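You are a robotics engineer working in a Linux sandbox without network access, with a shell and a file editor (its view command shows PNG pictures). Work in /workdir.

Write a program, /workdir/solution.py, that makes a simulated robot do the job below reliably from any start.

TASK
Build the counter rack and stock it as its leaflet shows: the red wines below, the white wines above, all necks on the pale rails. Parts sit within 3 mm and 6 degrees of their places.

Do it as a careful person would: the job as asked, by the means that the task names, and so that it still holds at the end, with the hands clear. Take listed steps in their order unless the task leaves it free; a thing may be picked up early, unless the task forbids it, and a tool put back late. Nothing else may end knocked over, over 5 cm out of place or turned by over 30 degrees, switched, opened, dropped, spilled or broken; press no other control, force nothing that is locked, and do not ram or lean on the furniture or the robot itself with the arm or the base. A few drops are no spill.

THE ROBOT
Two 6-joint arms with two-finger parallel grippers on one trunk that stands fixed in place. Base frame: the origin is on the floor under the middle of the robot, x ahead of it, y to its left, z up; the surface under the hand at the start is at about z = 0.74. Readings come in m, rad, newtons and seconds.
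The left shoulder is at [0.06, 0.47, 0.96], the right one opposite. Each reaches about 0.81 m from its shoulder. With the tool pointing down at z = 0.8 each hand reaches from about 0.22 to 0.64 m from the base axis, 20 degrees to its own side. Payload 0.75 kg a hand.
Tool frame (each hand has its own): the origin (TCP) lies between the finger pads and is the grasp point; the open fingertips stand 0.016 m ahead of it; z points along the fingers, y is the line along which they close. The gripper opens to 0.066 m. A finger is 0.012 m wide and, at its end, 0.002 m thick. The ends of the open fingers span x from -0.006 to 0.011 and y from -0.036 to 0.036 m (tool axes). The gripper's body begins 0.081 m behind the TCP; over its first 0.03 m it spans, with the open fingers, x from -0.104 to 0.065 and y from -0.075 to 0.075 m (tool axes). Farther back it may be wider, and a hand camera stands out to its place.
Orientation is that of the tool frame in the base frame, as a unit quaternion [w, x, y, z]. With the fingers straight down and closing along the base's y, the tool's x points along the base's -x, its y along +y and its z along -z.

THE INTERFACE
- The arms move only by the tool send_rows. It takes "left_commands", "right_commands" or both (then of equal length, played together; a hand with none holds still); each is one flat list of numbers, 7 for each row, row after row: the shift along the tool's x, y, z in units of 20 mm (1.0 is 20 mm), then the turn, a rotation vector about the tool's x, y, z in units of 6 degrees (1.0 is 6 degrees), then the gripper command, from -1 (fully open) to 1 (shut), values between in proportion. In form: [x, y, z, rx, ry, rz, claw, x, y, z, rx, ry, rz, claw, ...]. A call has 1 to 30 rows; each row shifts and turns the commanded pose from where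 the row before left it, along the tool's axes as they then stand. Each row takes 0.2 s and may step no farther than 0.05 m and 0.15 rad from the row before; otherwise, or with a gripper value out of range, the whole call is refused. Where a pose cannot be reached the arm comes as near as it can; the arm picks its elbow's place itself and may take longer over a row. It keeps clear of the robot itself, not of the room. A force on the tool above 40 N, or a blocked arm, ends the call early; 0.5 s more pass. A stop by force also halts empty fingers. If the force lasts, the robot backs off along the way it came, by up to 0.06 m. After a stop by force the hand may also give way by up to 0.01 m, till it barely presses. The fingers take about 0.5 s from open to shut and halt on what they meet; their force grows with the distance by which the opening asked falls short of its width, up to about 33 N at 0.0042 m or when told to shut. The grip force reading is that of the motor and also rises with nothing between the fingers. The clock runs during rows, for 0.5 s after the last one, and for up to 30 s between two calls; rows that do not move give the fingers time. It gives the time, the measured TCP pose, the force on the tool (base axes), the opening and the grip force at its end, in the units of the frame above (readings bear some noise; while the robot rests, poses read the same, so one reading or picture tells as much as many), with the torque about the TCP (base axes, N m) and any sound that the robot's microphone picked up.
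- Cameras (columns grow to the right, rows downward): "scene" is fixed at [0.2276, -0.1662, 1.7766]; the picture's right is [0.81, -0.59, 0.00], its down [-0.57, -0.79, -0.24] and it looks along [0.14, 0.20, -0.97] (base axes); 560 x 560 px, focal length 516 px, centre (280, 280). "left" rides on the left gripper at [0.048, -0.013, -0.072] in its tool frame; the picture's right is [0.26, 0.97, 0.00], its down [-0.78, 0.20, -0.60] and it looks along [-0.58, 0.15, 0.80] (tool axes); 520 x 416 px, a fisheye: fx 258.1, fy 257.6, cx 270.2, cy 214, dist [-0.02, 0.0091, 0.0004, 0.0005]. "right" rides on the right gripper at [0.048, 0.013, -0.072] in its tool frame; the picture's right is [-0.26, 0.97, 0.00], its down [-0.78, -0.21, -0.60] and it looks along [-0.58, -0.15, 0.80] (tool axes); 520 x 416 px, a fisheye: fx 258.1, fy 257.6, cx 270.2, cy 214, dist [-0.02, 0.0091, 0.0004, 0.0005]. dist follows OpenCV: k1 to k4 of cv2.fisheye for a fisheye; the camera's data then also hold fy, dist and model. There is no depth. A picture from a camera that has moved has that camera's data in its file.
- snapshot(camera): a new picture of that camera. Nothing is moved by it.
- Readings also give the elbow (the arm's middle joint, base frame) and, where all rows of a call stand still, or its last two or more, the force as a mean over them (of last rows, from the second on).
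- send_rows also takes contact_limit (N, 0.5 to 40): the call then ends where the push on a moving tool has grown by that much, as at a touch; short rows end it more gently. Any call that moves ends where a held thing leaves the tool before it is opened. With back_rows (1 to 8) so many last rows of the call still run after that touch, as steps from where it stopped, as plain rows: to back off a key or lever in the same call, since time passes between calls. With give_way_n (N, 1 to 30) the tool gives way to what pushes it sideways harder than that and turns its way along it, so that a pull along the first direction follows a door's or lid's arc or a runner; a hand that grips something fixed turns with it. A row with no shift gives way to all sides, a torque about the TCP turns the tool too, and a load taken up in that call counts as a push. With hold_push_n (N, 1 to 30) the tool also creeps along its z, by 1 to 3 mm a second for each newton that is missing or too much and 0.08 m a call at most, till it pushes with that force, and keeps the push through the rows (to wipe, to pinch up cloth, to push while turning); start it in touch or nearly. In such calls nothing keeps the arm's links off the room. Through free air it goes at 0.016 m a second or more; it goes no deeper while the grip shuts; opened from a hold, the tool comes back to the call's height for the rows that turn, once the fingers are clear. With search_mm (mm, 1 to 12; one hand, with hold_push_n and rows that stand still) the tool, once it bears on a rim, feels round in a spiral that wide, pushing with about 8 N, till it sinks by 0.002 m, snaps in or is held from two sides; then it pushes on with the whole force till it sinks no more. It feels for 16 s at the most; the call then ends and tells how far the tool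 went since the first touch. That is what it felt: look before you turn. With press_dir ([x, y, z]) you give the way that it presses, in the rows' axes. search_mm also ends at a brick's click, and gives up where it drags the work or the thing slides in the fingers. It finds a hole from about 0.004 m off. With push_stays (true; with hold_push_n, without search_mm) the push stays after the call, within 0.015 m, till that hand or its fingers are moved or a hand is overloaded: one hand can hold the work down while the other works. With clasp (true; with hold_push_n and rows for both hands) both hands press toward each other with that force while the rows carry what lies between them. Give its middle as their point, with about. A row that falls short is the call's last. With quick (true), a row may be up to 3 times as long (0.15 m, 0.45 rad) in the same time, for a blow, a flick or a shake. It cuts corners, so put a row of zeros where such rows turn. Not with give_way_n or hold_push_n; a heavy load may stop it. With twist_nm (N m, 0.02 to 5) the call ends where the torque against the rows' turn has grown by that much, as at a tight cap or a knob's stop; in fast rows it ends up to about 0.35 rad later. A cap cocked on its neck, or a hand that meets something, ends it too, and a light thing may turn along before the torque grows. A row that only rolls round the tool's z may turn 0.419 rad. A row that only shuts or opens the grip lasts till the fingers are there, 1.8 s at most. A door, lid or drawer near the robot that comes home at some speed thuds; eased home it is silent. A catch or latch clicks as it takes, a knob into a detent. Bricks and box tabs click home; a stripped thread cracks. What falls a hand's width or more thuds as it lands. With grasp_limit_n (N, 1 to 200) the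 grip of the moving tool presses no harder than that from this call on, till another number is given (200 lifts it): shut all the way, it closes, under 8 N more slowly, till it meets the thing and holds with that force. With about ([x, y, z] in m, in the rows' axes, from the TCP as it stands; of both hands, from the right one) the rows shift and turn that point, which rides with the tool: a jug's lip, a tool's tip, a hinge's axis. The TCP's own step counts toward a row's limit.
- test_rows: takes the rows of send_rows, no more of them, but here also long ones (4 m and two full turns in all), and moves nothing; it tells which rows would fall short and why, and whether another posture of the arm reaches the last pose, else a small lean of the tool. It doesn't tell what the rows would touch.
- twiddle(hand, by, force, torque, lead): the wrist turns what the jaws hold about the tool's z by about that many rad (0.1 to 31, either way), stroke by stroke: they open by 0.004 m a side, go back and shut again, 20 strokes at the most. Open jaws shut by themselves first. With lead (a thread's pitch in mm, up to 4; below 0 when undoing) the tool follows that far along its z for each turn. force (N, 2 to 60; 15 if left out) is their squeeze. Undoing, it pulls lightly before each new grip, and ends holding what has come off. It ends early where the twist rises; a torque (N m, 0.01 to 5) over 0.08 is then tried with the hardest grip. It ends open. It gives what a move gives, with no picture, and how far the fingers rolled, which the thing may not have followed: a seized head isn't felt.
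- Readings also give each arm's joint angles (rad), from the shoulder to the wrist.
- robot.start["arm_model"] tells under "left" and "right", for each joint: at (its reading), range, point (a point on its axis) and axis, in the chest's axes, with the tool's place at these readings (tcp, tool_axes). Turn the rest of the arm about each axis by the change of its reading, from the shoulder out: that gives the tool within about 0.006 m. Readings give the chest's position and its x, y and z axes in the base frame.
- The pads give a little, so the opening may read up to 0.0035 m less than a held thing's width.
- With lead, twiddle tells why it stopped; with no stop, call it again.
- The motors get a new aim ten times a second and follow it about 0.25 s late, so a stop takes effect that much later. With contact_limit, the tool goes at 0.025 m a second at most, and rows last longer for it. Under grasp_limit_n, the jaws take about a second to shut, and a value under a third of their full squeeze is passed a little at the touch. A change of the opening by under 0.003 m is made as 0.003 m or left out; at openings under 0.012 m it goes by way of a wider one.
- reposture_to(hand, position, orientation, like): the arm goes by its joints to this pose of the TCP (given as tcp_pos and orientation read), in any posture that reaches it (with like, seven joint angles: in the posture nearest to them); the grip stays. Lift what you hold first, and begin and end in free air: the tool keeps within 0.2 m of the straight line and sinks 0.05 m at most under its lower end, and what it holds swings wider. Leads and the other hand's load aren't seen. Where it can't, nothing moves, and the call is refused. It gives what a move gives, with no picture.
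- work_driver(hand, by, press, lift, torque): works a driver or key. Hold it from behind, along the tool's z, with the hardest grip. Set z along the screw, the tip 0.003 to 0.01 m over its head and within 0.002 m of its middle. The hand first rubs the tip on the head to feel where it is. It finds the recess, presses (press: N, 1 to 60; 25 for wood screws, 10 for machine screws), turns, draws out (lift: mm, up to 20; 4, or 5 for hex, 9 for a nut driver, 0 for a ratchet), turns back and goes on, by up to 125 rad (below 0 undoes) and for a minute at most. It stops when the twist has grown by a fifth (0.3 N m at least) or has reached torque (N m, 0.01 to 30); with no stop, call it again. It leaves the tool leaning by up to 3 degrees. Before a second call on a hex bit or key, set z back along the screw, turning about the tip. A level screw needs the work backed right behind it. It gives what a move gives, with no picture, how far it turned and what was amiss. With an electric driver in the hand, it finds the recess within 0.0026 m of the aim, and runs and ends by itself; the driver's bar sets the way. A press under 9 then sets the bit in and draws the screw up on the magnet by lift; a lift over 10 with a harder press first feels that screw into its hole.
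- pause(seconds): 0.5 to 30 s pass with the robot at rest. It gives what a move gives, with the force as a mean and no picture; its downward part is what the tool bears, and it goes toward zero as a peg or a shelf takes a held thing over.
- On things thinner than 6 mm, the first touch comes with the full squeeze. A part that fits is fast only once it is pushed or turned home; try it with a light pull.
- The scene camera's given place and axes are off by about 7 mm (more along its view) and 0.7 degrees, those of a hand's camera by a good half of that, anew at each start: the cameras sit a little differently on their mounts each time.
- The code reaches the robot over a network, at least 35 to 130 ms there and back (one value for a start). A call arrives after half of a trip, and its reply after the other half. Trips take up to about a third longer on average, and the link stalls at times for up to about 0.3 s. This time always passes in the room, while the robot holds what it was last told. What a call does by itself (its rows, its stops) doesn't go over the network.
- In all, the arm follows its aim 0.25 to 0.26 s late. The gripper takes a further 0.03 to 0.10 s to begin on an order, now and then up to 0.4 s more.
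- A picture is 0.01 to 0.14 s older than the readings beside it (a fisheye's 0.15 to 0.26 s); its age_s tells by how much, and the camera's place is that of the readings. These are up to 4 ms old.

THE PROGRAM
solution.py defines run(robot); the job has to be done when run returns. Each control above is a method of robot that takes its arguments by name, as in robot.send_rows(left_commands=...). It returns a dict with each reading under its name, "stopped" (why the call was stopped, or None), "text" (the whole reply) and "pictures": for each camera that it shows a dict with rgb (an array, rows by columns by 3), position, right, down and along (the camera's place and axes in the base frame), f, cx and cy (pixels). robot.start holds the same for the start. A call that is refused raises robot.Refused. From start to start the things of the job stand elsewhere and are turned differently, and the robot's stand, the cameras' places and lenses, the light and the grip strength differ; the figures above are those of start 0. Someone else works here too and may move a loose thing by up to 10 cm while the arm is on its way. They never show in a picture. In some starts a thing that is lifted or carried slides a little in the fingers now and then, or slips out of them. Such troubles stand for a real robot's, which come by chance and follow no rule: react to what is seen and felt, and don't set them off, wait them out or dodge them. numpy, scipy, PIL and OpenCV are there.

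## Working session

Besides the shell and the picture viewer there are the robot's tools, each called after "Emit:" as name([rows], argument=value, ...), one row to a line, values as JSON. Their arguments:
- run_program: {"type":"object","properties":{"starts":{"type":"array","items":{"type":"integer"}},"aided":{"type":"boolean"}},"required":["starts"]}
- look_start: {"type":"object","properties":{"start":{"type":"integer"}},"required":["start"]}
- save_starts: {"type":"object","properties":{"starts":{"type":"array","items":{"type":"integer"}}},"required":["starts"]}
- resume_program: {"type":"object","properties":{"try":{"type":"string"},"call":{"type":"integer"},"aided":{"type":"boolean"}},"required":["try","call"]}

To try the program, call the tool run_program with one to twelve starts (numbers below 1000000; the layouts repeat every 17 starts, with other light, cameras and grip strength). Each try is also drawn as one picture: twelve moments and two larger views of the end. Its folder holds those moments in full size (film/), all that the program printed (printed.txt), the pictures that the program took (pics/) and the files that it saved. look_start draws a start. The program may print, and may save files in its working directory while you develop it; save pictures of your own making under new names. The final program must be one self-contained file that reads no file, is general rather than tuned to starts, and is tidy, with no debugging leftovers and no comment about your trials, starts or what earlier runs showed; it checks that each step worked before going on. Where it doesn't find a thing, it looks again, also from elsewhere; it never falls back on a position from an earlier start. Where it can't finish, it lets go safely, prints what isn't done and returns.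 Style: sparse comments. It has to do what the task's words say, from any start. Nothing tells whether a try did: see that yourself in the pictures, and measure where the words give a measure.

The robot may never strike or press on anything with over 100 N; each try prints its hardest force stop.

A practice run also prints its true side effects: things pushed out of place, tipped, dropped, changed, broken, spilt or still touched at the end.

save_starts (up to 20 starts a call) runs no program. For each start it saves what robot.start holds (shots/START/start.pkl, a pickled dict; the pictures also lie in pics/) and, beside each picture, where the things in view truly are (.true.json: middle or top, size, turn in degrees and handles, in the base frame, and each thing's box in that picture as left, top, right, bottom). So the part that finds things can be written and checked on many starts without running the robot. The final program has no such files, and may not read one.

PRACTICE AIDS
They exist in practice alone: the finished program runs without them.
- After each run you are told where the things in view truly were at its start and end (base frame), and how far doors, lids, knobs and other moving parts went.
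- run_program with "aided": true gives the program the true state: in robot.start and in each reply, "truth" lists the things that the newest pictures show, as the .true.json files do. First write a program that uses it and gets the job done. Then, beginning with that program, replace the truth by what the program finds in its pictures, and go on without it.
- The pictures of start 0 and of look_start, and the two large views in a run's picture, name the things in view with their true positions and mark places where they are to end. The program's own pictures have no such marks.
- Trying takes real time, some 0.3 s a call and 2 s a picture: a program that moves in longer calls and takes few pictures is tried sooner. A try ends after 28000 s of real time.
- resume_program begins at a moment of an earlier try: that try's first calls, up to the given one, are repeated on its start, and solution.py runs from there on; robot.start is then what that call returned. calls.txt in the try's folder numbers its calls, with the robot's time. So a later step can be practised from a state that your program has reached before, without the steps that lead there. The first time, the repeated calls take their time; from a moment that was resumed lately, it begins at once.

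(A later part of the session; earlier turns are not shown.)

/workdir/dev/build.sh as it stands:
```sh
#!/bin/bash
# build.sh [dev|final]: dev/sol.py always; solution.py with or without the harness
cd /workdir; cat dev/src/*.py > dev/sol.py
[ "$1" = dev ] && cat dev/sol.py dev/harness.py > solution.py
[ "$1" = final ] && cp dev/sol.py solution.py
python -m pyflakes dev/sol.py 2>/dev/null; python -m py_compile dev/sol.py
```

```bash
cd /workdir && tail -25 dev/src/40_arm.py; cat dev/harness.py; cat dev/show.py; cat dev/ed.py
```

```text
    def settle(self, T, points, tolerance, tries=4):
        """Nudges the tool till its points are where the pose T has them. The last bit falls to the wrist."""
        points = np.atleast_2d(points)
        for attempt in range(tries + 1):
            now = self.T
            miss = (apply(T, points) - apply(now, points)) / tolerance
            if norm(miss).max() < 1 or attempt == tries:
                return norm(miss).max()
            J = self.chain.jacobian(self.q + self.calibration.offsets)
            A = np.vstack([(J[:3] + np.cross(J[3:].T, P - now[:3, 3]).T) / np.reshape(tolerance, (-1, 1))
                           for P in apply(now, points)] + [J[3:] / (1.5 * DEG)])
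            b = np.r_[miss.ravel(), twist(now, T)[3:] / (1.5 * DEG)]
            options = []
            for big in itertools.product((False, True), repeat=3):
                use = np.r_[big, True, True, True]
                dq = np.zeros(6)
                dq[use] = np.linalg.solve(A[:, use].T @ A[:, use] + 100 * np.eye(use.sum()), A[:, use].T @ b)
                options.append((((A @ dq - b) ** 2).sum() + ((A[:, use] * 0.0022) ** 2).sum(), dq))
            self.follow([self.q + min(options, key=lambda option: option[0])[1]])

    def grip(self, opening):
        self.opening = opening
        self.send([self.aim] * 3)



# ======== DEV HARNESS ========
import pickle as _pickle, time as _time, traceback as _tb
_LOG, _OUT = [], []
_state = {"truth": None, "t": 0.0}
def _say(*a):
    _OUT.append("%6.1f " % _state["t"] + " ".join(str(x) for x in a))
def _f(v, k=1000, n=1):
    return "[" + " ".join("%.*f" % (n, x * k) for x in np.ravel(v)) + "]"
class _Robot:
    def __init__(self, robot):
        self._r, self.start, self.Refused = robot, robot.start, robot.Refused
        self.calls = 0
    def __getattr__(self, name):
        f = getattr(self._r, name)
        def call(**kw):
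            if _state["t"] > 2500: raise RuntimeError("too long")
            r = f(**kw); self.calls += 1
            _state["t"] = r.get("t", _state["t"]); _state["reply"] = r; _state["calls"] = self.calls
            if name == "snapshot":
                _state["truth"] = r.get("truth"); _state["pic"] = r["pictures"][kw["camera"]]
            if r.get("stopped"): _say("STOPPED", r["stopped"])
            for line in str(r.get("text", "")).splitlines():
                if "sound" in line.lower() or "heard" in line.lower(): _say("TEXT", line)
            return r
        return call
def _wrap(cls, name, after=None, before=None):
    f = getattr(cls, name)
    def g(self, *a, **k):
        pre = before(self, *a, **k) if before else None
        r = f(self, *a, **k)
        if after: after(self, r, pre, *a, **k)
        return r
    setattr(cls, name, g)
def _snap_after(self, view, pre, camera):
    view.pic, view.truth, view.call = _state["pic"], _state["truth"], _state["calls"]
def _reg_before(self, arm, view, q, travel, *a, **k):
    return arm.calibration.predict(q, arm.load, travel)[0], {t: t.T for t in self.things(arm.held)}, arm.hold, _time.process_time()
def _reg_after(self, marks, pre, arm, view, q, travel, focus=None, doubt=None):
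    tool = view.T @ inv(arm.mount)
    things = self.things(arm.held) + [arm.held] * bool(arm.held)
    _LOG.append(dict(pic=view.pic, T=view.T, truth=view.truth, things=[(t.kind, t.T) for t in things], tool=tool, width=arm.width, q=q, arm=arm.name, held=bool(arm.held), predicted=pre[0], before=[(t.kind, T) for t, T in pre[1].items()], hold0=pre[2], mount=arm.mount, marks=marks and [marks[t] for t in things], focus=things.index(focus) if focus in things else None))
    if marks is None:
        return _say("look", len(_LOG) - 1, "FAILED")
    d = twist(pre[0], tool)
    s = "look %d c%d %s %.1fs d%s%s board %.2f base %.2f/%d" % (len(_LOG) - 1, view.call, arm.name[0], _time.process_time() - pre[3], _f(d[:3]), _f(d[3:], 1 / DEG), marks[self.board][0], *marks[self.base])
    if focus is not None and focus is not arm.held:
        s += " focus %.2f/%d moved%s" % (*marks[focus], _f(focus.p - pre[1][focus][:3, 3]))
    if arm.held:
        d = twist(pre[2], arm.hold)
        s += " held %.2f/%d slid%s%s" % (*marks[arm.held], _f(d[:3]), _f(d[3:], 1 / DEG))
    who = arm.held or focus
    tr = view.truth["things"] if isinstance(view.truth, dict) else view.truth
    if who is not None and tr:
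        c = lambda t: np.array(t["centre"])
        b = [t for t in tr if "base" in t["name"]]
        if b: _state["off"] = c(b[0]) - 0.02 * EZ - self.base.p
        if "off" in _state:
            near = min(tr, key=lambda t: norm(c(t) - who.p - _state["off"]))
            s += " err%s tilt %s" % (_f(who.p + _state["off"] - c(near)), near["tilt"])
    _say(s)
def _follow_after(self, r, pre, path, **k):
    reply = _state["reply"]
    _LOG2.append(dict(arm=self.name, aim=self.aim.copy(), q=self.q.copy(), goal=path[-1], before=pre[0], slack=pre[1], load=self.load, held=self.held and self.held.kind, force=reply[self.name + "_force"], free=k.get("free", True), n=len(path)))
    d = twist(self.chain.pose(path[-1]), self.chain.pose(self.q))
    _say("   follow", len(path), "miss", _f(d[:3]), _f(self.q - path[-1], n=0), "F", _f(reply[self.name + "_force"], 1, 0), "w %.1f" % (self.width * 1000))
_LOG2 = []
_wrap(Cell, "snapshot", _snap_after)
_wrap(Cell, "register", _reg_after, _reg_before)
_wrap(Arm, "follow", _follow_after, lambda self, *a, **k: (self.q.copy(), None))
_wrap(Arm, "grip", lambda self, r, pre, o, **k: _say("grip %.1f -> %.1f" % (o * 1000, self.width * 1000)))
_wrap(Arm, "settle", lambda self, r, pre, *a, **k: _say("  settled %.1f" % r))
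_wrap(Cell, "survey", lambda self, r, pre: _say("SURVEY", len(self.parts), " ".join(t.kind[:2] + _f(t.p, n=0) for t in self.parts)))
_wrap(Job, "take", None, lambda self, m, giver=None: _say("TAKE", m.part.kind, m.arm.name, "cost %.1f" % m.cost, _f(m.part.p, 1, 3), "->", _f(m.end[:3, 3], 1, 3), "grip", _f(m.grip[:3, 3], n=0), "tool z", _f((m.part.T @ m.approach)[:3, 2], 1, 2), "x", _f((m.part.T @ m.approach)[:3, 0], 1, 2), "giver" * bool(giver)))
_wrap(Job, "put", None, lambda self, m, slot=None: _say("PUT", "slot" if slot else "aside", "cost %.1f" % m.cost, _f(m.end[:3, 3], 1, 3), "tool z", _f((m.end @ m.grip)[:3, 2], 1, 2)))
def _judge_before(self, part):
    near = min([s for s in SLOTS if s.kind == part.kind], key=lambda s: norm(self.place(s)[:3, 3] - part.p))
    return off_place(part, self.place(near))
_wrap(Job, "judge", lambda self, r, pre, part: norm(pre[0]) < 0.03 and _say("JUDGE", part.kind, _f(pre[0]), "%.1f deg" % (pre[1] / DEG), "seated" if part.seat else "NOT SEATED"), _judge_before)
_wrap(Job, "free_hands", None, lambda self: _say("FREE HANDS"))
_init = Trouble.__init__
def _trouble(self, *a):
    _say("TROUBLE", *a); _init(self, *a)
Trouble.__init__ = _trouble
_run = run
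def run(robot):
    t0 = _time.time()
    try:
        _run(_Robot(robot))
    except Exception:
        _say(_tb.format_exc()); print(_tb.format_exc()[-300:])
    print("sim %.0f s, real %.0f s, looks %d, troubles %d" % (_state["t"], _time.time() - t0, len(_LOG), sum("TROUBLE" in l for l in _OUT)))
    open("trace.txt", "w").write("\n".join(_OUT) + "\n")
    _pickle.dump(_LOG, open("log.pkl", "wb")); _pickle.dump(_LOG2, open("moves.pkl", "wb"))
from util import *
run=sys.argv[1];L=pickle.load(open(glob.glob(f'/workdir/runs/{run}*/log.pkl')[0],'rb'))
idx=eval(sys.argv[2]);cols=int(sys.argv[3]);sc=float(sys.argv[4]);ims=[]
for i in idx:
    e=L[i];v=View(e['pic']);v.T=e['T']
    im=draw(v,[] if len(sys.argv)>5 else [Thing(k,T) for k,T in e['things']],[Thing('f',e['tool'],Fingers(e['width']))],gamma=0.7)
    ims.append(cv2.resize(im,None,fx=sc/2,fy=sc/2,interpolation=cv2.INTER_AREA))
sheet(ims,'/workdir/v/a.png',cols,1,idx)
def sub(path, a, b):
    path='/workdir/dev/src/'+path if '/' not in path else path
    s=open(path).read()
    assert s.count(a)==1, (path,s.count(a),a)
    open(path,'w').write(s.replace(a,b))
```

```bash
cd /workdir && cat dev/src/30_vision.py dev/src/45_search.py
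```

```text
# ---------------------------------------------------------------- pictures

class View:
    """A picture with its camera; T is the camera's frame (x right, y down, z along)."""

    def __init__(self, picture):
        self.rgb = np.asarray(picture["rgb"])
        u, _, v = np.linalg.svd(np.array([picture["right"], picture["down"], picture["along"]], float).T)
        self.T = frame(picture["position"], u @ v)
        self.f = np.array([picture["f"], picture.get("fy", picture["f"])], float)
        self.c = np.array([picture["cx"], picture["cy"]], float)
        self.k = np.array(picture["dist"], float) if picture.get("model") == "fisheye" else None
        self.smooth = cv2.GaussianBlur(self.rgb.astype(np.float32), (0, 0), 0.7)
        self.usable = np.zeros(self.rgb.shape[:2], np.uint8)
        self.usable[3:-3, 3:-3] = 1
        if self.k is not None:
            v, u = np.indices(self.usable.shape)
            self.usable[(np.hypot(u - self.c[0], v - self.c[1]) > 1.03 * self.f[0]) | (v > 0.9 * len(v))] = 0
        self.open = self.usable.copy()
        self.ridges, self.maps = None, {}

    @property
    def eye(self):
        return self.T[:3, 3]

    def bend(self, t):
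        k, t2 = self.k, t * t
        return 1 + t2 * (k[0] + t2 * (k[1] + t2 * (k[2] + t2 * k[3])))

    def project(self, P):
        Q = local(self.T, P)
        if self.k is None:
            return Q[..., :2] / np.maximum(Q[..., 2:], 1e-4) * self.f + self.c
        r = np.hypot(Q[..., 0], Q[..., 1]) + 1e-12
        t = np.arctan2(r, Q[..., 2])
        return Q[..., :2] * (t * self.bend(t) / r)[..., None] * self.f + self.c

    def at(self, image, uv):
        """Nearest pixels of the image; its border stands for all that lies outside."""
        u = np.clip(np.rint(uv[..., 0]), 0, image.shape[1] - 1).astype(np.intp)
        v = np.clip(np.rint(uv[..., 1]), 0, image.shape[0] - 1).astype(np.intp)
        return image[v, u]

    def cover(self, mask, P, margin):
        """Clears the mask where the convex hull of the points shows."""
        P = P[local(self.T, P)[:, 2] > 5 * MM]
        if len(P) > 2:
            hull = cv2.convexHull(np.clip(np.rint(self.project(P)), -3000, 3000).astype(np.int32))
            cv2.fillConvexPoly(mask, hull, 0)
            cv2.polylines(mask, [hull], True, 0, 2 * margin + 1)

    def visible(self, P, blockers):
        seen = self.at(self.usable, self.project(P)) > 0
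        for thing in blockers:
            if seen.any():
                seen[seen] = ~thing.hides(P[seen], self.eye)
        return seen

    def slope(self, P):
        """Pixels per metre: the picture's two axes by the room's three."""
        uv = self.project(P)
        return uv, np.stack([self.project(P + 1e-5 * e) - uv for e in np.eye(3)], -1) / 1e-5

    def strength(self, uv, normal, sign, reach):
        """Edge strength on short lines across the expected edges."""
        offsets = np.arange(-reach - 2, reach + 3)
        grid = (uv[:, None] + offsets[:, None] * normal[:, None]).astype(np.float32)
        line = cv2.remap(self.smooth, grid[..., 0], grid[..., 1], cv2.INTER_LINEAR, borderMode=cv2.BORDER_REPLICATE)
        change = (line[:, 2:] - line[:, :-2]) / 2
        size = norm(change) * (change.sum(-1) * sign[:, None] <= 0)
        return size, (line[:, 2:] + line[:, :-2]).mean(-1) / 2


class Outline:
    """The edges of a thing as the view should show them."""

    def __init__(self, view, thing, seen):
        rows = thing.edges(view.eye)[seen]
        self.P = rows[:, :3]
        self.uv, self.slope = view.slope(self.P)
        along = np.einsum("nij,nj->ni", self.slope, rows[:, 3:6])
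        self.weight = np.minimum(norm(along) / 3, 1)
        self.normal = unit(np.c_[along[:, 1], -along[:, 0]])
        self.pull = np.einsum("ni,nij->nj", self.normal, self.slope)
        self.sign = np.sign((self.pull * rows[:, 6:]).sum(1))
        self.across = np.abs(unit(rows[:, 3:6]) @ thing.axis) < 0.93

    def jacobian(self, pivot):
        return np.c_[self.pull, np.cross(self.P - pivot, self.pull)]

    def peaks(self, view, reach):
        """Offsets of the edges found across each sample, and how clear each is."""
        size, level = view.strength(self.uv, self.normal, self.sign, reach)
        left, mid, right = size[:, :-2], size[:, 1:-1], size[:, 2:]
        offset = np.arange(-reach, reach + 1) + 0.5 * (left - right) / np.minimum(left - 2 * mid + right, -1e-6)
        contrast = mid / (0.035 * level[:, 1:-1] + 3.5)
        clear = np.where((mid >= left) & (mid > right), contrast ** 2 / (1 + contrast ** 2), 0) ** 2
        return np.where(clear > 0, offset, 0), clear


def fit(views, fixed, loose=(), held=(), blockers=(), camera=None, pivot=None, reaches=(6, 3, 2)):
    """Moves the first view's camera and the loose and held things till their edges match the pictures.

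    camera is the spread of that camera's pose about the pivot; loose and held are pairs of thing and
    spread, and held things ride with the camera. Gives each thing's share of matched edges with the
    number of its edges in sight, and the covariance of each moved pose.
    """
    pairs = list(loose) + list(held)
    things = list(fixed) + [thing for thing, _ in pairs]
    riding = [thing for thing, _ in held]
    spreads = [np.zeros((6, 6)) if camera is None else camera] + [S for _, S in pairs]
    pivot = views[0].eye if pivot is None else pivot
    first = [views[0].T] + [thing.T for thing, _ in pairs]
    x = np.zeros(6 * len(spreads))
    seen = {}
    for reach in reaches:
        blocks = []
        for view in views:
            if reach > 2 or view not in seen:
                points = [thing.edges(view.eye)[:, :3] for thing in things]
                seen[view] = np.split(view.visible(np.vstack(points), things + list(blockers)),
                                      np.cumsum([len(P) for P in points])[:-1])
            for i, thing in enumerate(things):
                if seen[view][i].any():
                    outline = Outline(view, thing, seen[view][i])
                    J = np.zeros((len(outline.P), len(x)))
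                    if view is views[0] and thing not in riding:
                        J[:, :6] = -outline.jacobian(pivot) @ spreads[0]
                    k = i - len(fixed) + 1
                    if k > 0:
                        J[:, 6 * k:6 * k + 6] = outline.jacobian(thing.p) @ spreads[k]
                    blocks.append((J, *outline.peaks(view, reach), outline.weight, outline.across, np.full(len(J), i)))
        if not blocks:
            return {thing: (0.0, 0.0) for thing in things}, [S @ S.T for S in spreads]
        J, offset, clear, weight, across, owner = (np.concatenate(part) for part in zip(*blocks))
        step = np.zeros(len(x))
        for width in np.geomspace(max(0.6 * reach, 0.7), max(0.22 * reach, 0.55), 6):
            odds = clear * np.exp(-0.5 * ((offset - (J @ step)[:, None]) / width) ** 2)
            total = odds.sum(1)
            aim = (odds * offset).sum(1) / (total + 1e-12)
            W = weight * total / (total + 0.12) * np.minimum(clear.max(1) + 0.1, 1) / max(1.2, width) ** 2
            H = (J * W[:, None]).T @ J + np.eye(len(x))
            step = np.linalg.solve(H, (J * W[:, None]).T @ aim - x)
        x += step
        moves = [S @ x[6 * k:6 * k + 6] for k, S in enumerate(spreads)]
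        views[0].T = twisted(first[0], moves[0], pivot)
        for (thing, _), T, move in zip(pairs, first[1:], moves[1:]):
            thing.T = twisted(T, move)
            if thing in riding:
                thing.T = twisted(thing.T, moves[0], pivot)
    match = (clear * np.exp(-0.5 * (offset - (J @ step)[:, None]) ** 2)).max(1) * weight
    counts = np.bincount(owner, weight, len(things))
    shares = np.minimum(np.bincount(owner, match, len(things)) / (counts + 1),
                        (np.bincount(owner, match * across, len(things)) + 3) / (np.bincount(owner, weight * across, len(things)) + 3) + 0.1)
    C = np.linalg.inv(H)
    return (dict(zip(things, zip(shares, counts))),
            [S @ C[6 * k:6 * k + 6, 6 * k:6 * k + 6] @ S.T for k, S in enumerate(spreads)])


def edge_maps(view, blur):
    """For each of eight directions: how near a clear edge across that direction is."""
    if view.ridges is None:
        gx, gy = (cv2.Sobel(view.smooth, cv2.CV_32F, *d, scale=1 / 8) for d in ((1, 0), (0, 1)))
        xx, yy, xy = (gx * gx).sum(-1), (gy * gy).sum(-1), (gx * gy).sum(-1)
        contrast = (xx + yy) / (0.035 * view.smooth.mean(-1) + 3.5) ** 2
        way = 0.5 * np.arctan2(2 * xy, xx - yy)
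        size = np.sqrt(xx + yy)
        v, u = np.indices(size.shape, np.float32)
        crest = np.ones(size.shape, bool)
        for s in (1, -1):
            crest &= size >= cv2.remap(size, u + s * np.cos(way), v + s * np.sin(way), cv2.INTER_LINEAR)
        clear = crest * (contrast / (1 + contrast)) ** 2 * view.usable
        view.ridges = [(clear * np.maximum(np.cos(2 * (way - k * np.pi / 8)), 0) ** 3).astype(np.float32) for k in range(8)]
    if blur not in view.maps:
        view.maps[blur] = np.stack([np.minimum(cv2.GaussianBlur(r, (0, 0), blur) * 2.5 * blur, 1) for r in view.ridges])
    return view.maps[blur]


def evidence(view, uv, normal, blur):
    maps = edge_maps(view, blur)
    way = np.rint(np.arctan2(normal[..., 1], normal[..., 0]) * 8 / np.pi).astype(np.intp) % 8
    u = np.clip(np.rint(uv[..., 0]), 0, maps.shape[2] - 1).astype(np.intp)
    v = np.clip(np.rint(uv[..., 1]), 0, maps.shape[1] - 1).astype(np.intp)
    return maps[way, v, u]


def template_scores(views, shape, rows, poses, blur):
    """Mean edge evidence for an outline in each of many poses. A round shape turns its x to the eye."""
    scores = []
    rows = rows.astype(np.float32)
    for T in np.array_split(poses.astype(np.float32), len(poses) * len(rows) // 100000 + 1):
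        found, expected = 0, 4
        for view in views:
            if isinstance(shape, Turned):
                T[:, :3, 1] = unit(np.cross(T[:, :3, 2], view.eye - T[:, :3, 3]))
                T[:, :3, 0] = np.cross(T[:, :3, 1], T[:, :3, 2])
            uv = view.project(apply(T, rows[:, :3]))
            along = view.project(apply(T, rows[:, :3] + rows[:, 3:6])) - uv
            weight = np.minimum(norm(along) / 3, 1) * view.at(view.open, uv)
            found = found + (weight * evidence(view, uv, along[..., ::-1] * (1, -1), blur)).sum(1)
            expected = expected + weight.sum(1)
        scores.append(found / expected)
    return np.concatenate(scores)


def hunt(views, things, blockers, S, pivot, seed=0, samples=260):
    """The shift and turn of the things together, within the spread S, that best meets the pictures' edges."""
    outlines = [Outline(view, thing, view.visible(thing.edges(view.eye)[:, :3], list(things) + list(blockers)))
                for view in views for thing in things]
    P, uv, slope, normal, weight, sign = (np.concatenate([getattr(o, name) for o in outlines])
                                          for name in ("P", "uv", "slope", "normal", "weight", "sign"))
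    if weight.sum() < 5:
        return np.zeros(6)
    rng = np.random.default_rng(seed)
    odds = weight * (1 + 2 * np.abs(sign))
    some = rng.choice(len(P), samples, p=odds / odds.sum())
    source = np.repeat(np.arange(len(outlines)) // len(things), [len(o.P) for o in outlines])[some]
    J = (np.concatenate([slope, np.cross((P - pivot)[:, None], slope)], 2)[some] @ S).astype(np.float32)
    mean, width = np.zeros(6), np.eye(6)
    for count, keep in ((2500, 50), (1000, 35), (700, 30), (500, 25), (300, 20)):
        x = mean + rng.normal(size=(count, 6)) @ width.T
        scatter = np.sqrt(((J @ width) ** 2).sum((1, 2)).mean() / 2)
        blur = min((1.2, 2.0, 3.2, 5.0), key=lambda b: abs(b - 0.45 * scatter))
        places = uv[some] + (x.astype(np.float32) @ J.reshape(-1, 6).T).reshape(count, -1, 2)
        score = sum(evidence(views[i], places[:, source == i], normal[some][source == i], blur).sum(1) for i in set(source))
        best = x[np.argsort(0.002 * (x * x).sum(1) - score / samples)[:keep]]
        share = np.linspace(1, 0.1, keep) ** 2
        mean = np.average(best, 0, share)
        width = root(np.cov(best.T, aweights=share) + 0.05 * width @ width.T)
    return S @ best[:5].mean(0)


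def felt_tone(red, green, blue):
    return 3 * np.clip(green - red - np.percentile(cv2.blur(green - red, (7, 7)), 97) + 0.1, -0.03, 0.07)


def paper_tone(red, green, blue):
    return blue


def find_sheet(views, tone, half, poses, filled=0.0):
    """The pose in which a rectangle is most clearly higher in tone than what surrounds it."""
    rim = rectangle(half, 0, 50 * MM)
    inward = 10 * MM * unit(np.cross(rim[:, 3:6], EZ))
    face = grid(np.linspace(-0.8, 0.8, 5), np.linspace(-0.92, 0.92, 13), [0]) * half
    score = 0
    for view in views:
        image = np.where(view.usable, cv2.GaussianBlur(tone(*np.log(view.smooth + 10).transpose(2, 0, 1)), (0, 0), 3), np.nan)
        inside, outside, middle = (view.at(image, view.project(apply(poses, P)))
                                   for P in (rim[:, :3] + inward, rim[:, :3] - inward, face))
        score = score + np.nansum(np.clip(inside - outside, -0.2, 0.3), 1) + filled * np.nansum(middle, 1)
    return poses[score.argmax()]


def find_mount(views, nominal, width):
    """The hand camera's true place on the tool, from the outline of the dark fingers."""
    fingers = Thing("fingers", np.eye(4), FingerOutline(width))
    shifts = grid(*[np.arange(-n, n + 1) * 1.2 * MM for n in (11, 8, 13)])
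    score = 0
    for view in views:
        view.T = nominal
        outline = Outline(view, fingers, slice(0, None, 2))
        grey = np.log(cv2.GaussianBlur(view.smooth.mean(-1), (0, 0), 1.5) + 15)
        uv, inward = view.project(outline.P - shifts[:, None]), 3.5 * outline.normal * outline.sign[:, None]
        score = score + np.clip(view.at(grey, uv - inward) - view.at(grey, uv + inward), -0.3, 0.6).mean(1)
    for view in views:
        view.T = shifted(nominal, shifts[score.argmax()])
    coarse = views[0].T
    fit(views, [], loose=[(fingers, spread(3, 0.25))], reaches=(4, 3, 2))
    return inv(fingers.T) @ coarse


# ---------------------------------------------------------------- finding loose parts

LYING = ry(np.pi / 2)
# The bright kind first; then ways to rest: turn, height of the middle, steps of place and of yaw, range of yaw.
ATTITUDES = ((BOTTLES, [(LYING, BOTTLE_R, 7 * MM, 6, 360)]),
             (RAILS, [(np.eye(3), RAIL_HALF[2], 5 * MM, 3, 180)]),
             (("post",), [(np.eye(3), PIN_END, 2.5 * MM, 360, 360), (LYING, POST_R, 4 * MM, 12, 180)]))


def ground(board, P):
    return np.where((np.abs(local(board.T, P)[..., :2]) < BOARD_HALF[:2]).all(-1), BOARD_Z, TABLE_Z)


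def rest_spread(thing, board, shift_mm):
    """How far a resting thing may be from its pose. Across the board's edge it may lean."""
    half = thing.shape.half
    turn = min(shift_mm * MM / half.max() / DEG * 0.8, 8)
    if abs(thing.axis[2]) > 0.7:
        return spread((shift_mm, shift_mm, 0.4), (0.4, 0.4, 4 * shift_mm * (thing.kind in RAILS)))
    R = np.c_[unit(np.cross(thing.axis, EZ)), thing.axis, EZ]
    if np.ptp(ground(board, np.vstack([thing.spine(1) + side * half.min() * R[:, 0] for side in (-1, 1)]))) > 0:
        return spread((shift_mm, shift_mm, 0.4 * shift_mm), (turn, 3.5 * shift_mm * (thing.kind in RAILS), turn), R)
    return spread((shift_mm, shift_mm, 0.4), (0.3, 0.3, turn), R)


class Search:
    """Looks for loose parts in a set of pictures whose cameras are known."""

    def __init__(self, views, board, known):
        self.views, self.board, self.known = views, board, []
        for view in views:
            view.open = view.usable.copy()
            rim = np.rint(view.project(apply(board.T, rectangle(BOARD_HALF, 0, 10 * MM)[:, :3]))).astype(np.int32)
            for a, b in zip(rim, rim[1:]):
                if norm(a - b) < 40:
                    cv2.line(view.open, a.tolist(), b.tolist(), 0, 3)
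            for shape, at in board.shape.members[1:]:
                view.cover(view.open, apply(board.T, shape.lines[:, :3] + at), 1)
        for thing in known:
            self.explain(thing)

    def explain(self, thing):
        self.known.append(thing)
        for view in self.views:
            view.cover(view.open, thing.edges(view.eye)[:, :3], 1)

    def proposals(self, lead, kind, R, height, step, turn, full):
        """Distinct poses, best first, that the lead picture suggests and the others bear out."""
        shape = SHAPES[kind]
        places = grid(np.arange(0.2, 0.76, step), self.board.p[1] + np.arange(-0.56, 0.56, step), [0.0])
        places[:, 2] = ground(self.board, places) + height
        strays = (edge_maps(lead, 1.2).max(0) > 0.35) & (lead.open > 0)
        gap = lead.at(cv2.distanceTransform((~strays).astype(np.uint8), cv2.DIST_L2, 3), lead.project(places))
        places = places[(gap < (shape.half[0] + 6 * MM) * lead.f[0] / norm(places - lead.eye))
                        & (lead.at(lead.usable, lead.project(places)) > 0)]
        for thing in self.known:
            places = places[thing.distance(places) > 0.6 * shape.half[0]]
        if not len(places):
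            return []
        eye = R.T @ (0.25 * EZ if height < PIN_END else np.array([0.1, 0, 0.22]))
        model = Thing(kind, np.eye(4))
        rows = model.edges(eye)
        rows = rows[~model.hides(rows[:, :3], eye)]
        poses = frames(places, [rz(a) @ R for a in np.arange(0, full, turn) * DEG])
        for views, count, keep in (([lead], 14, 20000), ([lead], 50, 2500), (self.views, 70, 600)):
            some = rows[np.linspace(0, len(rows) - 1, count).astype(int)]
            scores = template_scores(views, shape, some, poses, 1.2 if kind == "post" and len(views) == 1 else 2.0)
            poses = poses[np.argsort(-scores)[:keep]]
        distinct = []
        while len(poses) and len(distinct) < 8:
            distinct.append(poses[0])
            poses = poses[Thing(kind, poses[0]).distance(poses[:, :3, 3]) > 8 * MM]
        return distinct

    def colour(self, thing):
        """Its colour over the board's, as logarithms of red, green and blue."""
        P = thing.spine(0.6)
        felt = apply(self.board.T, grid(np.linspace(-0.15, 0.15, 12), np.linspace(-0.37, 0.37, 30), [0]))
        ratios = []
        for view in self.views:
            seen, around = view.visible(P, self.known), view.at(view.open, view.project(felt)) > 0
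            if seen.any() and around.sum() > 10:
                ratios += list(np.log((view.at(view.smooth, view.project(P[seen])) + 8)
                                      / (np.median(view.at(view.smooth, view.project(felt[around])), 0) + 8)))
        return np.median(ratios, 0) if ratios else np.zeros(3)

    def lower(self, thing):
        """Brings the thing to rest on what lies under it."""
        for _ in range(2):
            P = apply(thing.T, thing.shape.skin)
            thing.T = shifted(thing.T, -min(self.board.distance(P).min(), P[:, 2].min() - TABLE_Z) * EZ)

    def refine(self, thing, shift_mm, seed=0):
        S = rest_spread(thing, self.board, shift_mm)
        thing.T = twisted(thing.T, hunt(self.views, [thing], self.known, S, thing.p, seed))
        marks, _ = fit(self.views, [], [(thing, S)], blockers=self.known + [self.board], reaches=(3, 2))
        share, count = marks[thing]
        return share * min(count / 25, 1)

    def named(self, kinds, T):
        return Thing(kinds[-1] if self.colour(Thing(kinds[0], T))[1] < 0 else kinds[0], T)

    def judge(self, kinds, T):
        """The part that the pictures show near this pose, and how well they show it."""
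        starts = [T]
        if kinds == RAILS:
            starts = [shifted(T @ frame(R=ry(k * np.pi / 2)), s * T[:3, 0] - 3 * MM * (k % 2) * EZ)
                      for k in (0, 1, 3, 2) for s in (0, -8 * MM, 8 * MM)][:10]
        elif kinds == BOTTLES:
            starts.append(T @ frame(R=rx(np.pi)))
        options = []
        for seed, start in enumerate(starts):
            thing = self.named(kinds, start)
            options.append((self.refine(thing, 3.5, seed), thing.T))
            if seed in (2, 6) and not 0.25 < max(score for score, _ in options) < 0.6:
                break
        thing = self.named(kinds, max(options, key=lambda option: option[0])[1])
        for shift_mm in (2, 1):
            self.lower(thing)
            score = self.refine(thing, shift_mm)
        red, green, blue = self.colour(thing)
        if thing.kind == "post":
            score += 0.15 * np.clip((red - blue - 0.8) / 0.4, -1, 0)
        elif thing.kind in RAILS:
            score += 0.15 * np.clip((red - blue - 0.3) / 0.2, -1, 0)
        elif thing.kind == "white":
            score += 0.12 + 0.2 * np.clip((0.2 - red + blue) / 0.2, -1, 0)
        return score, thing

    def fits_in(self, thing):
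        return all(other.distance(thing.spine(0.55)).min() > 0.4 * thing.shape.half.min() for other in self.known)

    def find(self, wanted):
        """Finds as many of the wanted kinds as it can, the large ones first."""
        found = []
        for kinds, attitudes in ATTITUDES:
            missing, doubtful, tried = [kind for kind in wanted if kind in kinds], [], []

            def take(score, thing, least):
                if score > least and thing.kind in missing and self.fits_in(thing):
                    missing.remove(thing.kind)
                    found.append(thing)
                    self.explain(thing)

            for lead, attitude in itertools.product(self.views, attitudes):
                misses = 0
                for T in self.proposals(lead, kinds[0], *attitude) if missing else []:
                    new = all(norm(T[:3, 3] - other[:3, 3]) > 6 * MM for other in tried)
                    if missing and new and misses < 3 and self.fits_in(Thing(kinds[0], T)):
                        tried.append(T)
                        doubtful.append(self.judge(kinds, T))
                        take(*doubtful[-1], 0.56)
                        misses += doubtful[-1][1] not in found
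            for option in sorted(doubtful, key=lambda option: -option[0]):
                take(*option, 0.42)
        return found
```

```bash
cd /workdir && dev/build.sh dev && wc -l solution.py
```

```text
1982 solution.py
```

Emit:
run_program(starts=[35,37,40,41,42,39], aided=true)

```text
start 35: the program ran to its end; ended at 1423 s after 697 calls; force stops 3, the hardest at 51 N; side effects: none; picture: runs/015_start35/film.png
truly, at the start (base frame, m): brass rack post middle [0.494, 0.045, 0.785], turned -85.0 degrees; brass rack post middle [0.525, -0.128, 0.785], turned 118.0 degrees; brass rack post middle [0.391, 0.293, 0.775], turned -27.0 degrees; brass rack post middle [0.386, -0.287, 0.785], turned 99.0 degrees; pale neck rail middle [0.658, -0.201, 0.751], turned -96.0 degrees; dark body rail middle [0.56, 0.118, 0.764], turned -96.0 degrees; sealed red quarter bottle middle [0.415, 0.145, 0.775], turned 90.0 degrees; sealed red quarter bottle middle [0.415, 0.233, 0.775], turned 90.0 degrees; sealed white quarter bottle middle [0.415, -0.345, 0.775], turned 90.0 degrees; sealed white quarter bottle middle [0.415, -0.433, 0.775], turned 90.0 degrees; bottle rack base middle [0.419, -0.1, 0.77], turned -90.0 degrees; counter rack work board middle [0.459, -0.1, 0.751], turned -90.0 degrees
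truly, at the end (base frame, m): brass rack post middle [0.548, -0.004, 0.759], turned -142.0 degrees; brass rack post middle [0.45, -0.26, 0.785], turned -147.0 degrees; brass rack post middle [0.32, 0.044, 0.759], turned -103.0 degrees; brass rack post middle [0.491, -0.184, 0.812], turned -120.0 degrees; pale neck rail middle [0.658, -0.201, 0.751], turned -96.0 degrees; dark body rail middle [0.588, 0.117, 0.761], turned -91.0 degrees; sealed red quarter bottle middle [0.456, -0.133, 0.796], turned 93.0 degrees; sealed red quarter bottle middle [0.598, -0.337, 0.776], turned -178.0 degrees; sealed white quarter bottle middle [0.416, -0.344, 0.776], turned 90.0 degrees; sealed white quarter bottle middle [0.416, -0.432, 0.776], turned 90.0 degrees; chocolate carton middle [0.384, 0.645, 0.75], turned -90.0 degrees
the post part is not where it should be
the right arm was stopped: stopped in row 2 (right hand): the force on the tool passed its limit at 40 N (the readings are from after the stop); the commanded pose is now the measured one
the right arm was stopped: stopped in row 6 (right hand): the force on the tool passed its limit at 40 N (the readings are from after the stop); the commanded pose is now the measured one
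the right hand's picture does not match the work place
the fingers missed the post part
the right arm was stopped: stopped in row 5 (right hand): the force on the tool passed its limit at 51 N (the readings are from after the stop); the commanded pose is now the measured one
a red part is out of reach
a red part is out of reach
a red part is out of reach
a red part is out of reach
a red part is out of reach
a red part is out of reach
a red part is out of reach
a red part is out of reach
a red part is out of reach
not done, still to be set: red, red, post, post, post, pale, dark, white, white
sim 1423 s, real 1476 s, looks 234, troubles 15

start 37: the program ran to its end; ended at 960 s after 626 calls; force stops 6, the hardest at 40 N; side effects: none; picture: runs/015_start37/film.png
truly, at the start (base frame, m): brass rack post middle [0.598, 0.184, 0.785], turned 130.0 degrees; brass rack post middle [0.586, -0.413, 0.785], turned -38.0 degrees; brass rack post middle [0.361, -0.187, 0.785], turned -8.0 degrees; brass rack post middle [0.351, -0.044, 0.785], turned -156.0 degrees; pale neck rail middle [0.634, -0.225, 0.764], turned -90.0 degrees; dark body rail middle [0.634, 0.025, 0.764], turned -90.0 degrees; sealed red quarter bottle middle [0.465, 0.145, 0.775], turned 90.0 degrees; sealed red quarter bottle middle [0.465, 0.233, 0.775], turned 90.0 degrees; sealed white quarter bottle middle [0.465, -0.345, 0.775], turned 90.0 degrees; sealed white quarter bottle middle [0.465, -0.433, 0.775], turned 90.0 degrees; bottle rack base middle [0.469, -0.1, 0.77], turned -90.0 degrees; counter rack work board middle [0.509, -0.1, 0.751], turned -90.0 degrees
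truly, at the end (base frame, m): brass rack post middle [0.528, -0.013, 0.812], turned 68.0 degrees; brass rack post middle [0.527, -0.191, 0.812], turned 23.0 degrees; brass rack post middle [0.412, -0.013, 0.812], turned 147.0 degrees; pale neck rail middle [0.413, -0.101, 0.849], turned 90.0 degrees; dark body rail middle [0.528, -0.101, 0.849], turned -90.0 degrees; sealed red quarter bottle middle [0.469, -0.066, 0.796], turned 90.0 degrees; sealed red quarter bottle middle [0.468, -0.138, 0.796], turned 90.0 degrees; sealed white quarter bottle middle [0.469, -0.137, 0.869], turned 90.0 degrees; sealed white quarter bottle middle [0.47, -0.065, 0.869], turned 90.0 degrees; chocolate carton middle [0.434, 0.645, 0.75], turned -90.0 degrees
the left arm was stopped: stopped in row 2 (left hand): the force on the tool passed its limit at 40 N (the readings are from after the stop); the commanded pose is now the measured one
the left arm was stopped: stopped in row 4 (left hand): the force on the tool passed its limit at 40 N (the readings are from after the stop); the commanded pose is now the measured one
the left arm was stopped: stopped in row 4 (left hand): the force on the tool passed its limit at 40 N (the readings are from after the stop); the commanded pose is now the measured one
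the left arm was stopped: stopped in row 2 (left hand): the force on the tool passed its limit at 40 N (the readings are from after the stop); the commanded pose is now the measured one
the left arm was stopped: stopped in row 4 (left hand): the force on the tool passed its limit at 40 N (the readings are from after the stop); the commanded pose is now the measured one
the left arm was stopped: stopped in row 4 (left hand): the force on the tool passed its limit at 40 N (the readings are from after the stop); the commanded pose is now the measured one
no straight way for the right arm
the rack is built and stocked
sim 960 s, real 958 s, looks 196, troubles 7

start 40: the program ran to its end; ended at 554 s after 362 calls; force stops 0; side effects: none; picture: runs/015_start40/film.png
truly, at the start (base frame, m): brass rack post middle [0.537, 0.329, 0.785], turned -44.0 degrees; brass rack post middle [0.286, -0.002, 0.775], turned -156.0 degrees; brass rack post middle [0.37, -0.14, 0.785], turned 24.0 degrees; brass rack post middle [0.637, -0.166, 0.775], turned 108.0 degrees; pale neck rail middle [0.584, -0.125, 0.764], turned -90.0 degrees; dark body rail middle [0.64, 0.028, 0.76], turned 95.0 degrees; sealed red quarter bottle middle [0.415, 0.245, 0.775], turned 90.0 degrees; sealed red quarter bottle middle [0.415, 0.333, 0.775], turned 90.0 degrees; sealed white quarter bottle middle [0.415, -0.245, 0.775], turned 90.0 degrees; sealed white quarter bottle middle [0.415, -0.333, 0.775], turned 90.0 degrees; bottle rack base middle [0.419, 0.0, 0.77], turned -90.0 degrees; counter rack work board middle [0.459, 0.0, 0.751], turned -90.0 degrees
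truly, at the end (base frame, m): brass rack post middle [0.477, 0.089, 0.812], turned -67.0 degrees; brass rack post middle [0.362, 0.089, 0.812], turned -36.0 degrees; brass rack post middle [0.477, -0.089, 0.812], turned 171.0 degrees; pale neck rail middle [0.362, 0.0, 0.849], turned -90.0 degrees; dark body rail middle [0.476, 0.0, 0.849], turned 90.0 degrees; sealed red quarter bottle middle [0.418, 0.036, 0.796], turned 90.0 degrees; sealed red quarter bottle middle [0.417, -0.036, 0.796], turned 90.0 degrees; sealed white quarter bottle middle [0.417, -0.036, 0.869], turned 90.0 degrees; sealed white quarter bottle middle [0.417, 0.036, 0.869], turned 90.0 degrees; chocolate carton middle [0.384, 0.745, 0.75], turned -90.0 degrees; sealed tea tin middle [0.504, 0.745, 0.751], turned -90.0 degrees
the pale part is not where it should be
the rack is built and stocked
sim 554 s, real 535 s, looks 122, troubles 1

start 41: the program ran to its end; ended at 1889 s after 1017 calls; force stops 10, the hardest at 56 N; side effects: rack post on the floor; picture: runs/015_start41/film.png
truly, at the start (base frame, m): brass rack post middle [0.27, -0.07, 0.785], turned -159.0 degrees; brass rack post middle [0.5, -0.279, 0.785], turned -174.0 degrees; brass rack post middle [0.266, -0.169, 0.785], turned 2.0 degrees; brass rack post middle [0.49, -0.026, 0.785], turned 12.0 degrees; pale neck rail middle [0.582, -0.354, 0.763], turned -65.0 degrees; dark body rail middle [0.581, -0.042, 0.762], turned 100.0 degrees; sealed red quarter bottle middle [0.365, 0.095, 0.775], turned 90.0 degrees; sealed red quarter bottle middle [0.365, 0.183, 0.775], turned 90.0 degrees; sealed white quarter bottle middle [0.365, -0.395, 0.775], turned 90.0 degrees; sealed white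 quarter bottle middle [0.365, -0.483, 0.775], turned 90.0 degrees; bottle rack base middle [0.369, -0.15, 0.77], turned -90.0 degrees; counter rack work board middle [0.409, -0.15, 0.751], turned -90.0 degrees
truly, at the end (base frame, m): brass rack post middle [0.303, -0.039, 0.812], turned -134.0 degrees; brass rack post middle [0.644, -0.122, 0.749], turned 124.0 degrees; brass rack post middle [0.331, -0.017, 0.759], turned -102.0 degrees; pale neck rail middle [0.531, -0.374, 0.764], turned -82.0 degrees; dark body rail middle [0.584, -0.041, 0.762], turned 99.0 degrees; sealed red quarter bottle middle [0.369, -0.178, 0.797], turned 82.0 degrees; sealed red quarter bottle middle [0.346, -0.101, 0.796], turned 81.0 degrees; sealed white quarter bottle middle [0.367, -0.394, 0.776], turned 90.0 degrees; sealed white quarter bottle middle [0.367, -0.482, 0.776], turned 90.0 degrees; chocolate carton middle [0.334, 0.595, 0.75], turned -90.0 degrees; sealed tea tin middle [0.454, 0.595, 0.751], turned -90.0 degrees
the right arm was stopped: stopped in row 7 (right hand): the held thing left the tool; the commanded pose is now the measured one
the right hand's picture does not match the work place
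the right arm was stopped: stopped in row 2 (right hand): the force on the tool passed its limit at 40 N (the readings are from after the stop); the commanded pose is now the measured one
the right arm was stopped: stopped in row 2 (right hand): the force on the tool passed its limit at 40 N (the readings are from after the stop); the commanded pose is now the measured one
the right arm was stopped: stopped in row 2 (right hand): the force on the tool passed its limit at 40 N (the readings are from after the stop); the commanded pose is now the measured one
the right arm was stopped: stopped in row 5 (right hand): the force on the tool passed its limit at 40 N (the readings are from after the stop); the commanded pose is now the measured one
the right arm was stopped: stopped in row 5 (right hand): the force on the tool passed its limit at 52 N (the readings are from after the stop); the commanded pose is now the measured one
the right arm was stopped: stopped in row 2 (right hand): the force on the tool passed its limit at 56 N (the readings are from after the stop); the commanded pose is now the measured one
the right arm was stopped: stopped in row 2 (right hand): the force on the tool passed its limit at 40 N (the readings are from after the stop); the commanded pose is now the measured one
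the right arm was stopped: stopped in row 6 (right hand): the force on the tool passed its limit at 40 N (the readings are from after the stop); the commanded pose is now the measured one
the right arm was stopped: stopped in row 5 (right hand): the force on the tool passed its limit at 49 N (the readings are from after the stop); the commanded pose is now the measured one
the right arm was stopped: stopped in row 4 (right hand): the force on the tool passed its limit at 40 N (the readings are from after the stop); the commanded pose is now the measured one
no place to lay the red part down
no place to lay the red part down
a red part is not to be found
a red part is not to be found
not done, still to be set: red, red, post, post, post, post, pale, dark, white, white
sim 1888 s, real 1870 s, looks 309, troubles 16

start 42: the program ran to its end; ended at 592 s after 413 calls; force stops 0; side effects: none; picture: runs/015_start42/film.png
truly, at the start (base frame, m): brass rack post middle [0.598, 0.027, 0.752], turned -62.0 degrees; brass rack post middle [0.428, -0.399, 0.775], turned -103.0 degrees; brass rack post middle [0.533, -0.074, 0.785], turned -153.0 degrees; brass rack post middle [0.485, -0.142, 0.785], turned -171.0 degrees; pale neck rail middle [0.543, -0.228, 0.764], turned 86.0 degrees; dark body rail middle [0.55, 0.139, 0.764], turned 95.0 degrees; sealed red quarter bottle middle [0.365, 0.245, 0.775], turned 90.0 degrees; sealed red quarter bottle middle [0.365, 0.333, 0.775], turned 90.0 degrees; sealed white quarter bottle middle [0.365, -0.245, 0.775], turned 90.0 degrees; sealed white quarter bottle middle [0.365, -0.333, 0.775], turned 90.0 degrees; bottle rack base middle [0.369, 0.0, 0.77], turned -90.0 degrees; counter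 rack work board middle [0.409, 0.0, 0.751], turned -90.0 degrees
truly, at the end (base frame, m): brass rack post middle [0.427, 0.089, 0.812], turned 135.0 degrees; brass rack post middle [0.313, -0.088, 0.812], turned -120.0 degrees; brass rack post middle [0.312, 0.089, 0.812], turned -96.0 degrees; brass rack post middle [0.427, -0.089, 0.812], turned -148.0 degrees; pale neck rail middle [0.312, 0.001, 0.849], turned 90.0 degrees; dark body rail middle [0.427, 0.001, 0.849], turned 90.0 degrees; sealed red quarter bottle middle [0.368, 0.036, 0.796], turned 90.0 degrees; sealed red quarter bottle middle [0.369, -0.036, 0.796], turned 90.0 degrees; sealed white quarter bottle middle [0.369, -0.035, 0.869], turned 90.0 degrees; sealed white quarter bottle middle [0.368, 0.037, 0.869], turned 90.0 degrees; chocolate carton middle [0.334, 0.745, 0.75], turned -90.0 degrees; sealed tea tin middle [0.454, 0.745, 0.751], turned -90.0 degrees
the left arm was stopped: stopped in row 4 (left hand): the held thing left the tool; the commanded pose is now the measured one
not done, still to be set: red
sim 592 s, real 615 s, looks 134, troubles 1

start 39: the program ran to its end; ended at 682 s after 486 calls; force stops 0; side effects: none; picture: runs/015_start39/film.png
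truly, at the start (base frame, m): brass rack post middle [0.386, 0.321, 0.749], turned 173.0 degrees; brass rack post middle [0.499, -0.061, 0.785], turned -108.0 degrees; brass rack post middle [0.476, 0.047, 0.785], turned 136.0 degrees; brass rack post middle [0.433, -0.265, 0.785], turned -105.0 degrees; pale neck rail middle [0.56, -0.198, 0.764], turned -112.0 degrees; dark body rail middle [0.532, 0.188, 0.764], turned 75.0 degrees; sealed red quarter bottle middle [0.365, 0.145, 0.775], turned 90.0 degrees; sealed red quarter bottle middle [0.365, 0.233, 0.775], turned 90.0 degrees; sealed white quarter bottle middle [0.365, -0.345, 0.775], turned 90.0 degrees; sealed white quarter bottle middle [0.365, -0.433, 0.775], turned 90.0 degrees; bottle rack base middle [0.369, -0.1, 0.77], turned -90.0 degrees; counter rack work board middle [0.409, -0.1, 0.751], turned -90.0 degrees
truly, at the end (base frame, m): brass rack post middle [0.312, -0.01, 0.812], turned -104.0 degrees; brass rack post middle [0.427, -0.188, 0.812], turned -43.0 degrees; brass rack post middle [0.427, -0.01, 0.812], turned 112.0 degrees; brass rack post middle [0.313, -0.188, 0.812], turned -130.0 degrees; pale neck rail middle [0.312, -0.099, 0.849], turned -90.0 degrees; dark body rail middle [0.427, -0.099, 0.849], turned 90.0 degrees; sealed red quarter bottle middle [0.369, -0.135, 0.796], turned 90.0 degrees; sealed red quarter bottle middle [0.368, -0.063, 0.796], turned 90.0 degrees; sealed white quarter bottle middle [0.368, -0.063, 0.869], turned 90.0 degrees; sealed white quarter bottle middle [0.368, -0.135, 0.869], turned 90.0 degrees; chocolate carton middle [0.334, 0.645, 0.75], turned -90.0 degrees; sealed tea tin middle [0.454, 0.645, 0.751], turned -90.0 degrees
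the rack is built and stocked
sim 682 s, real 722 s, looks 152, troubles 0
```

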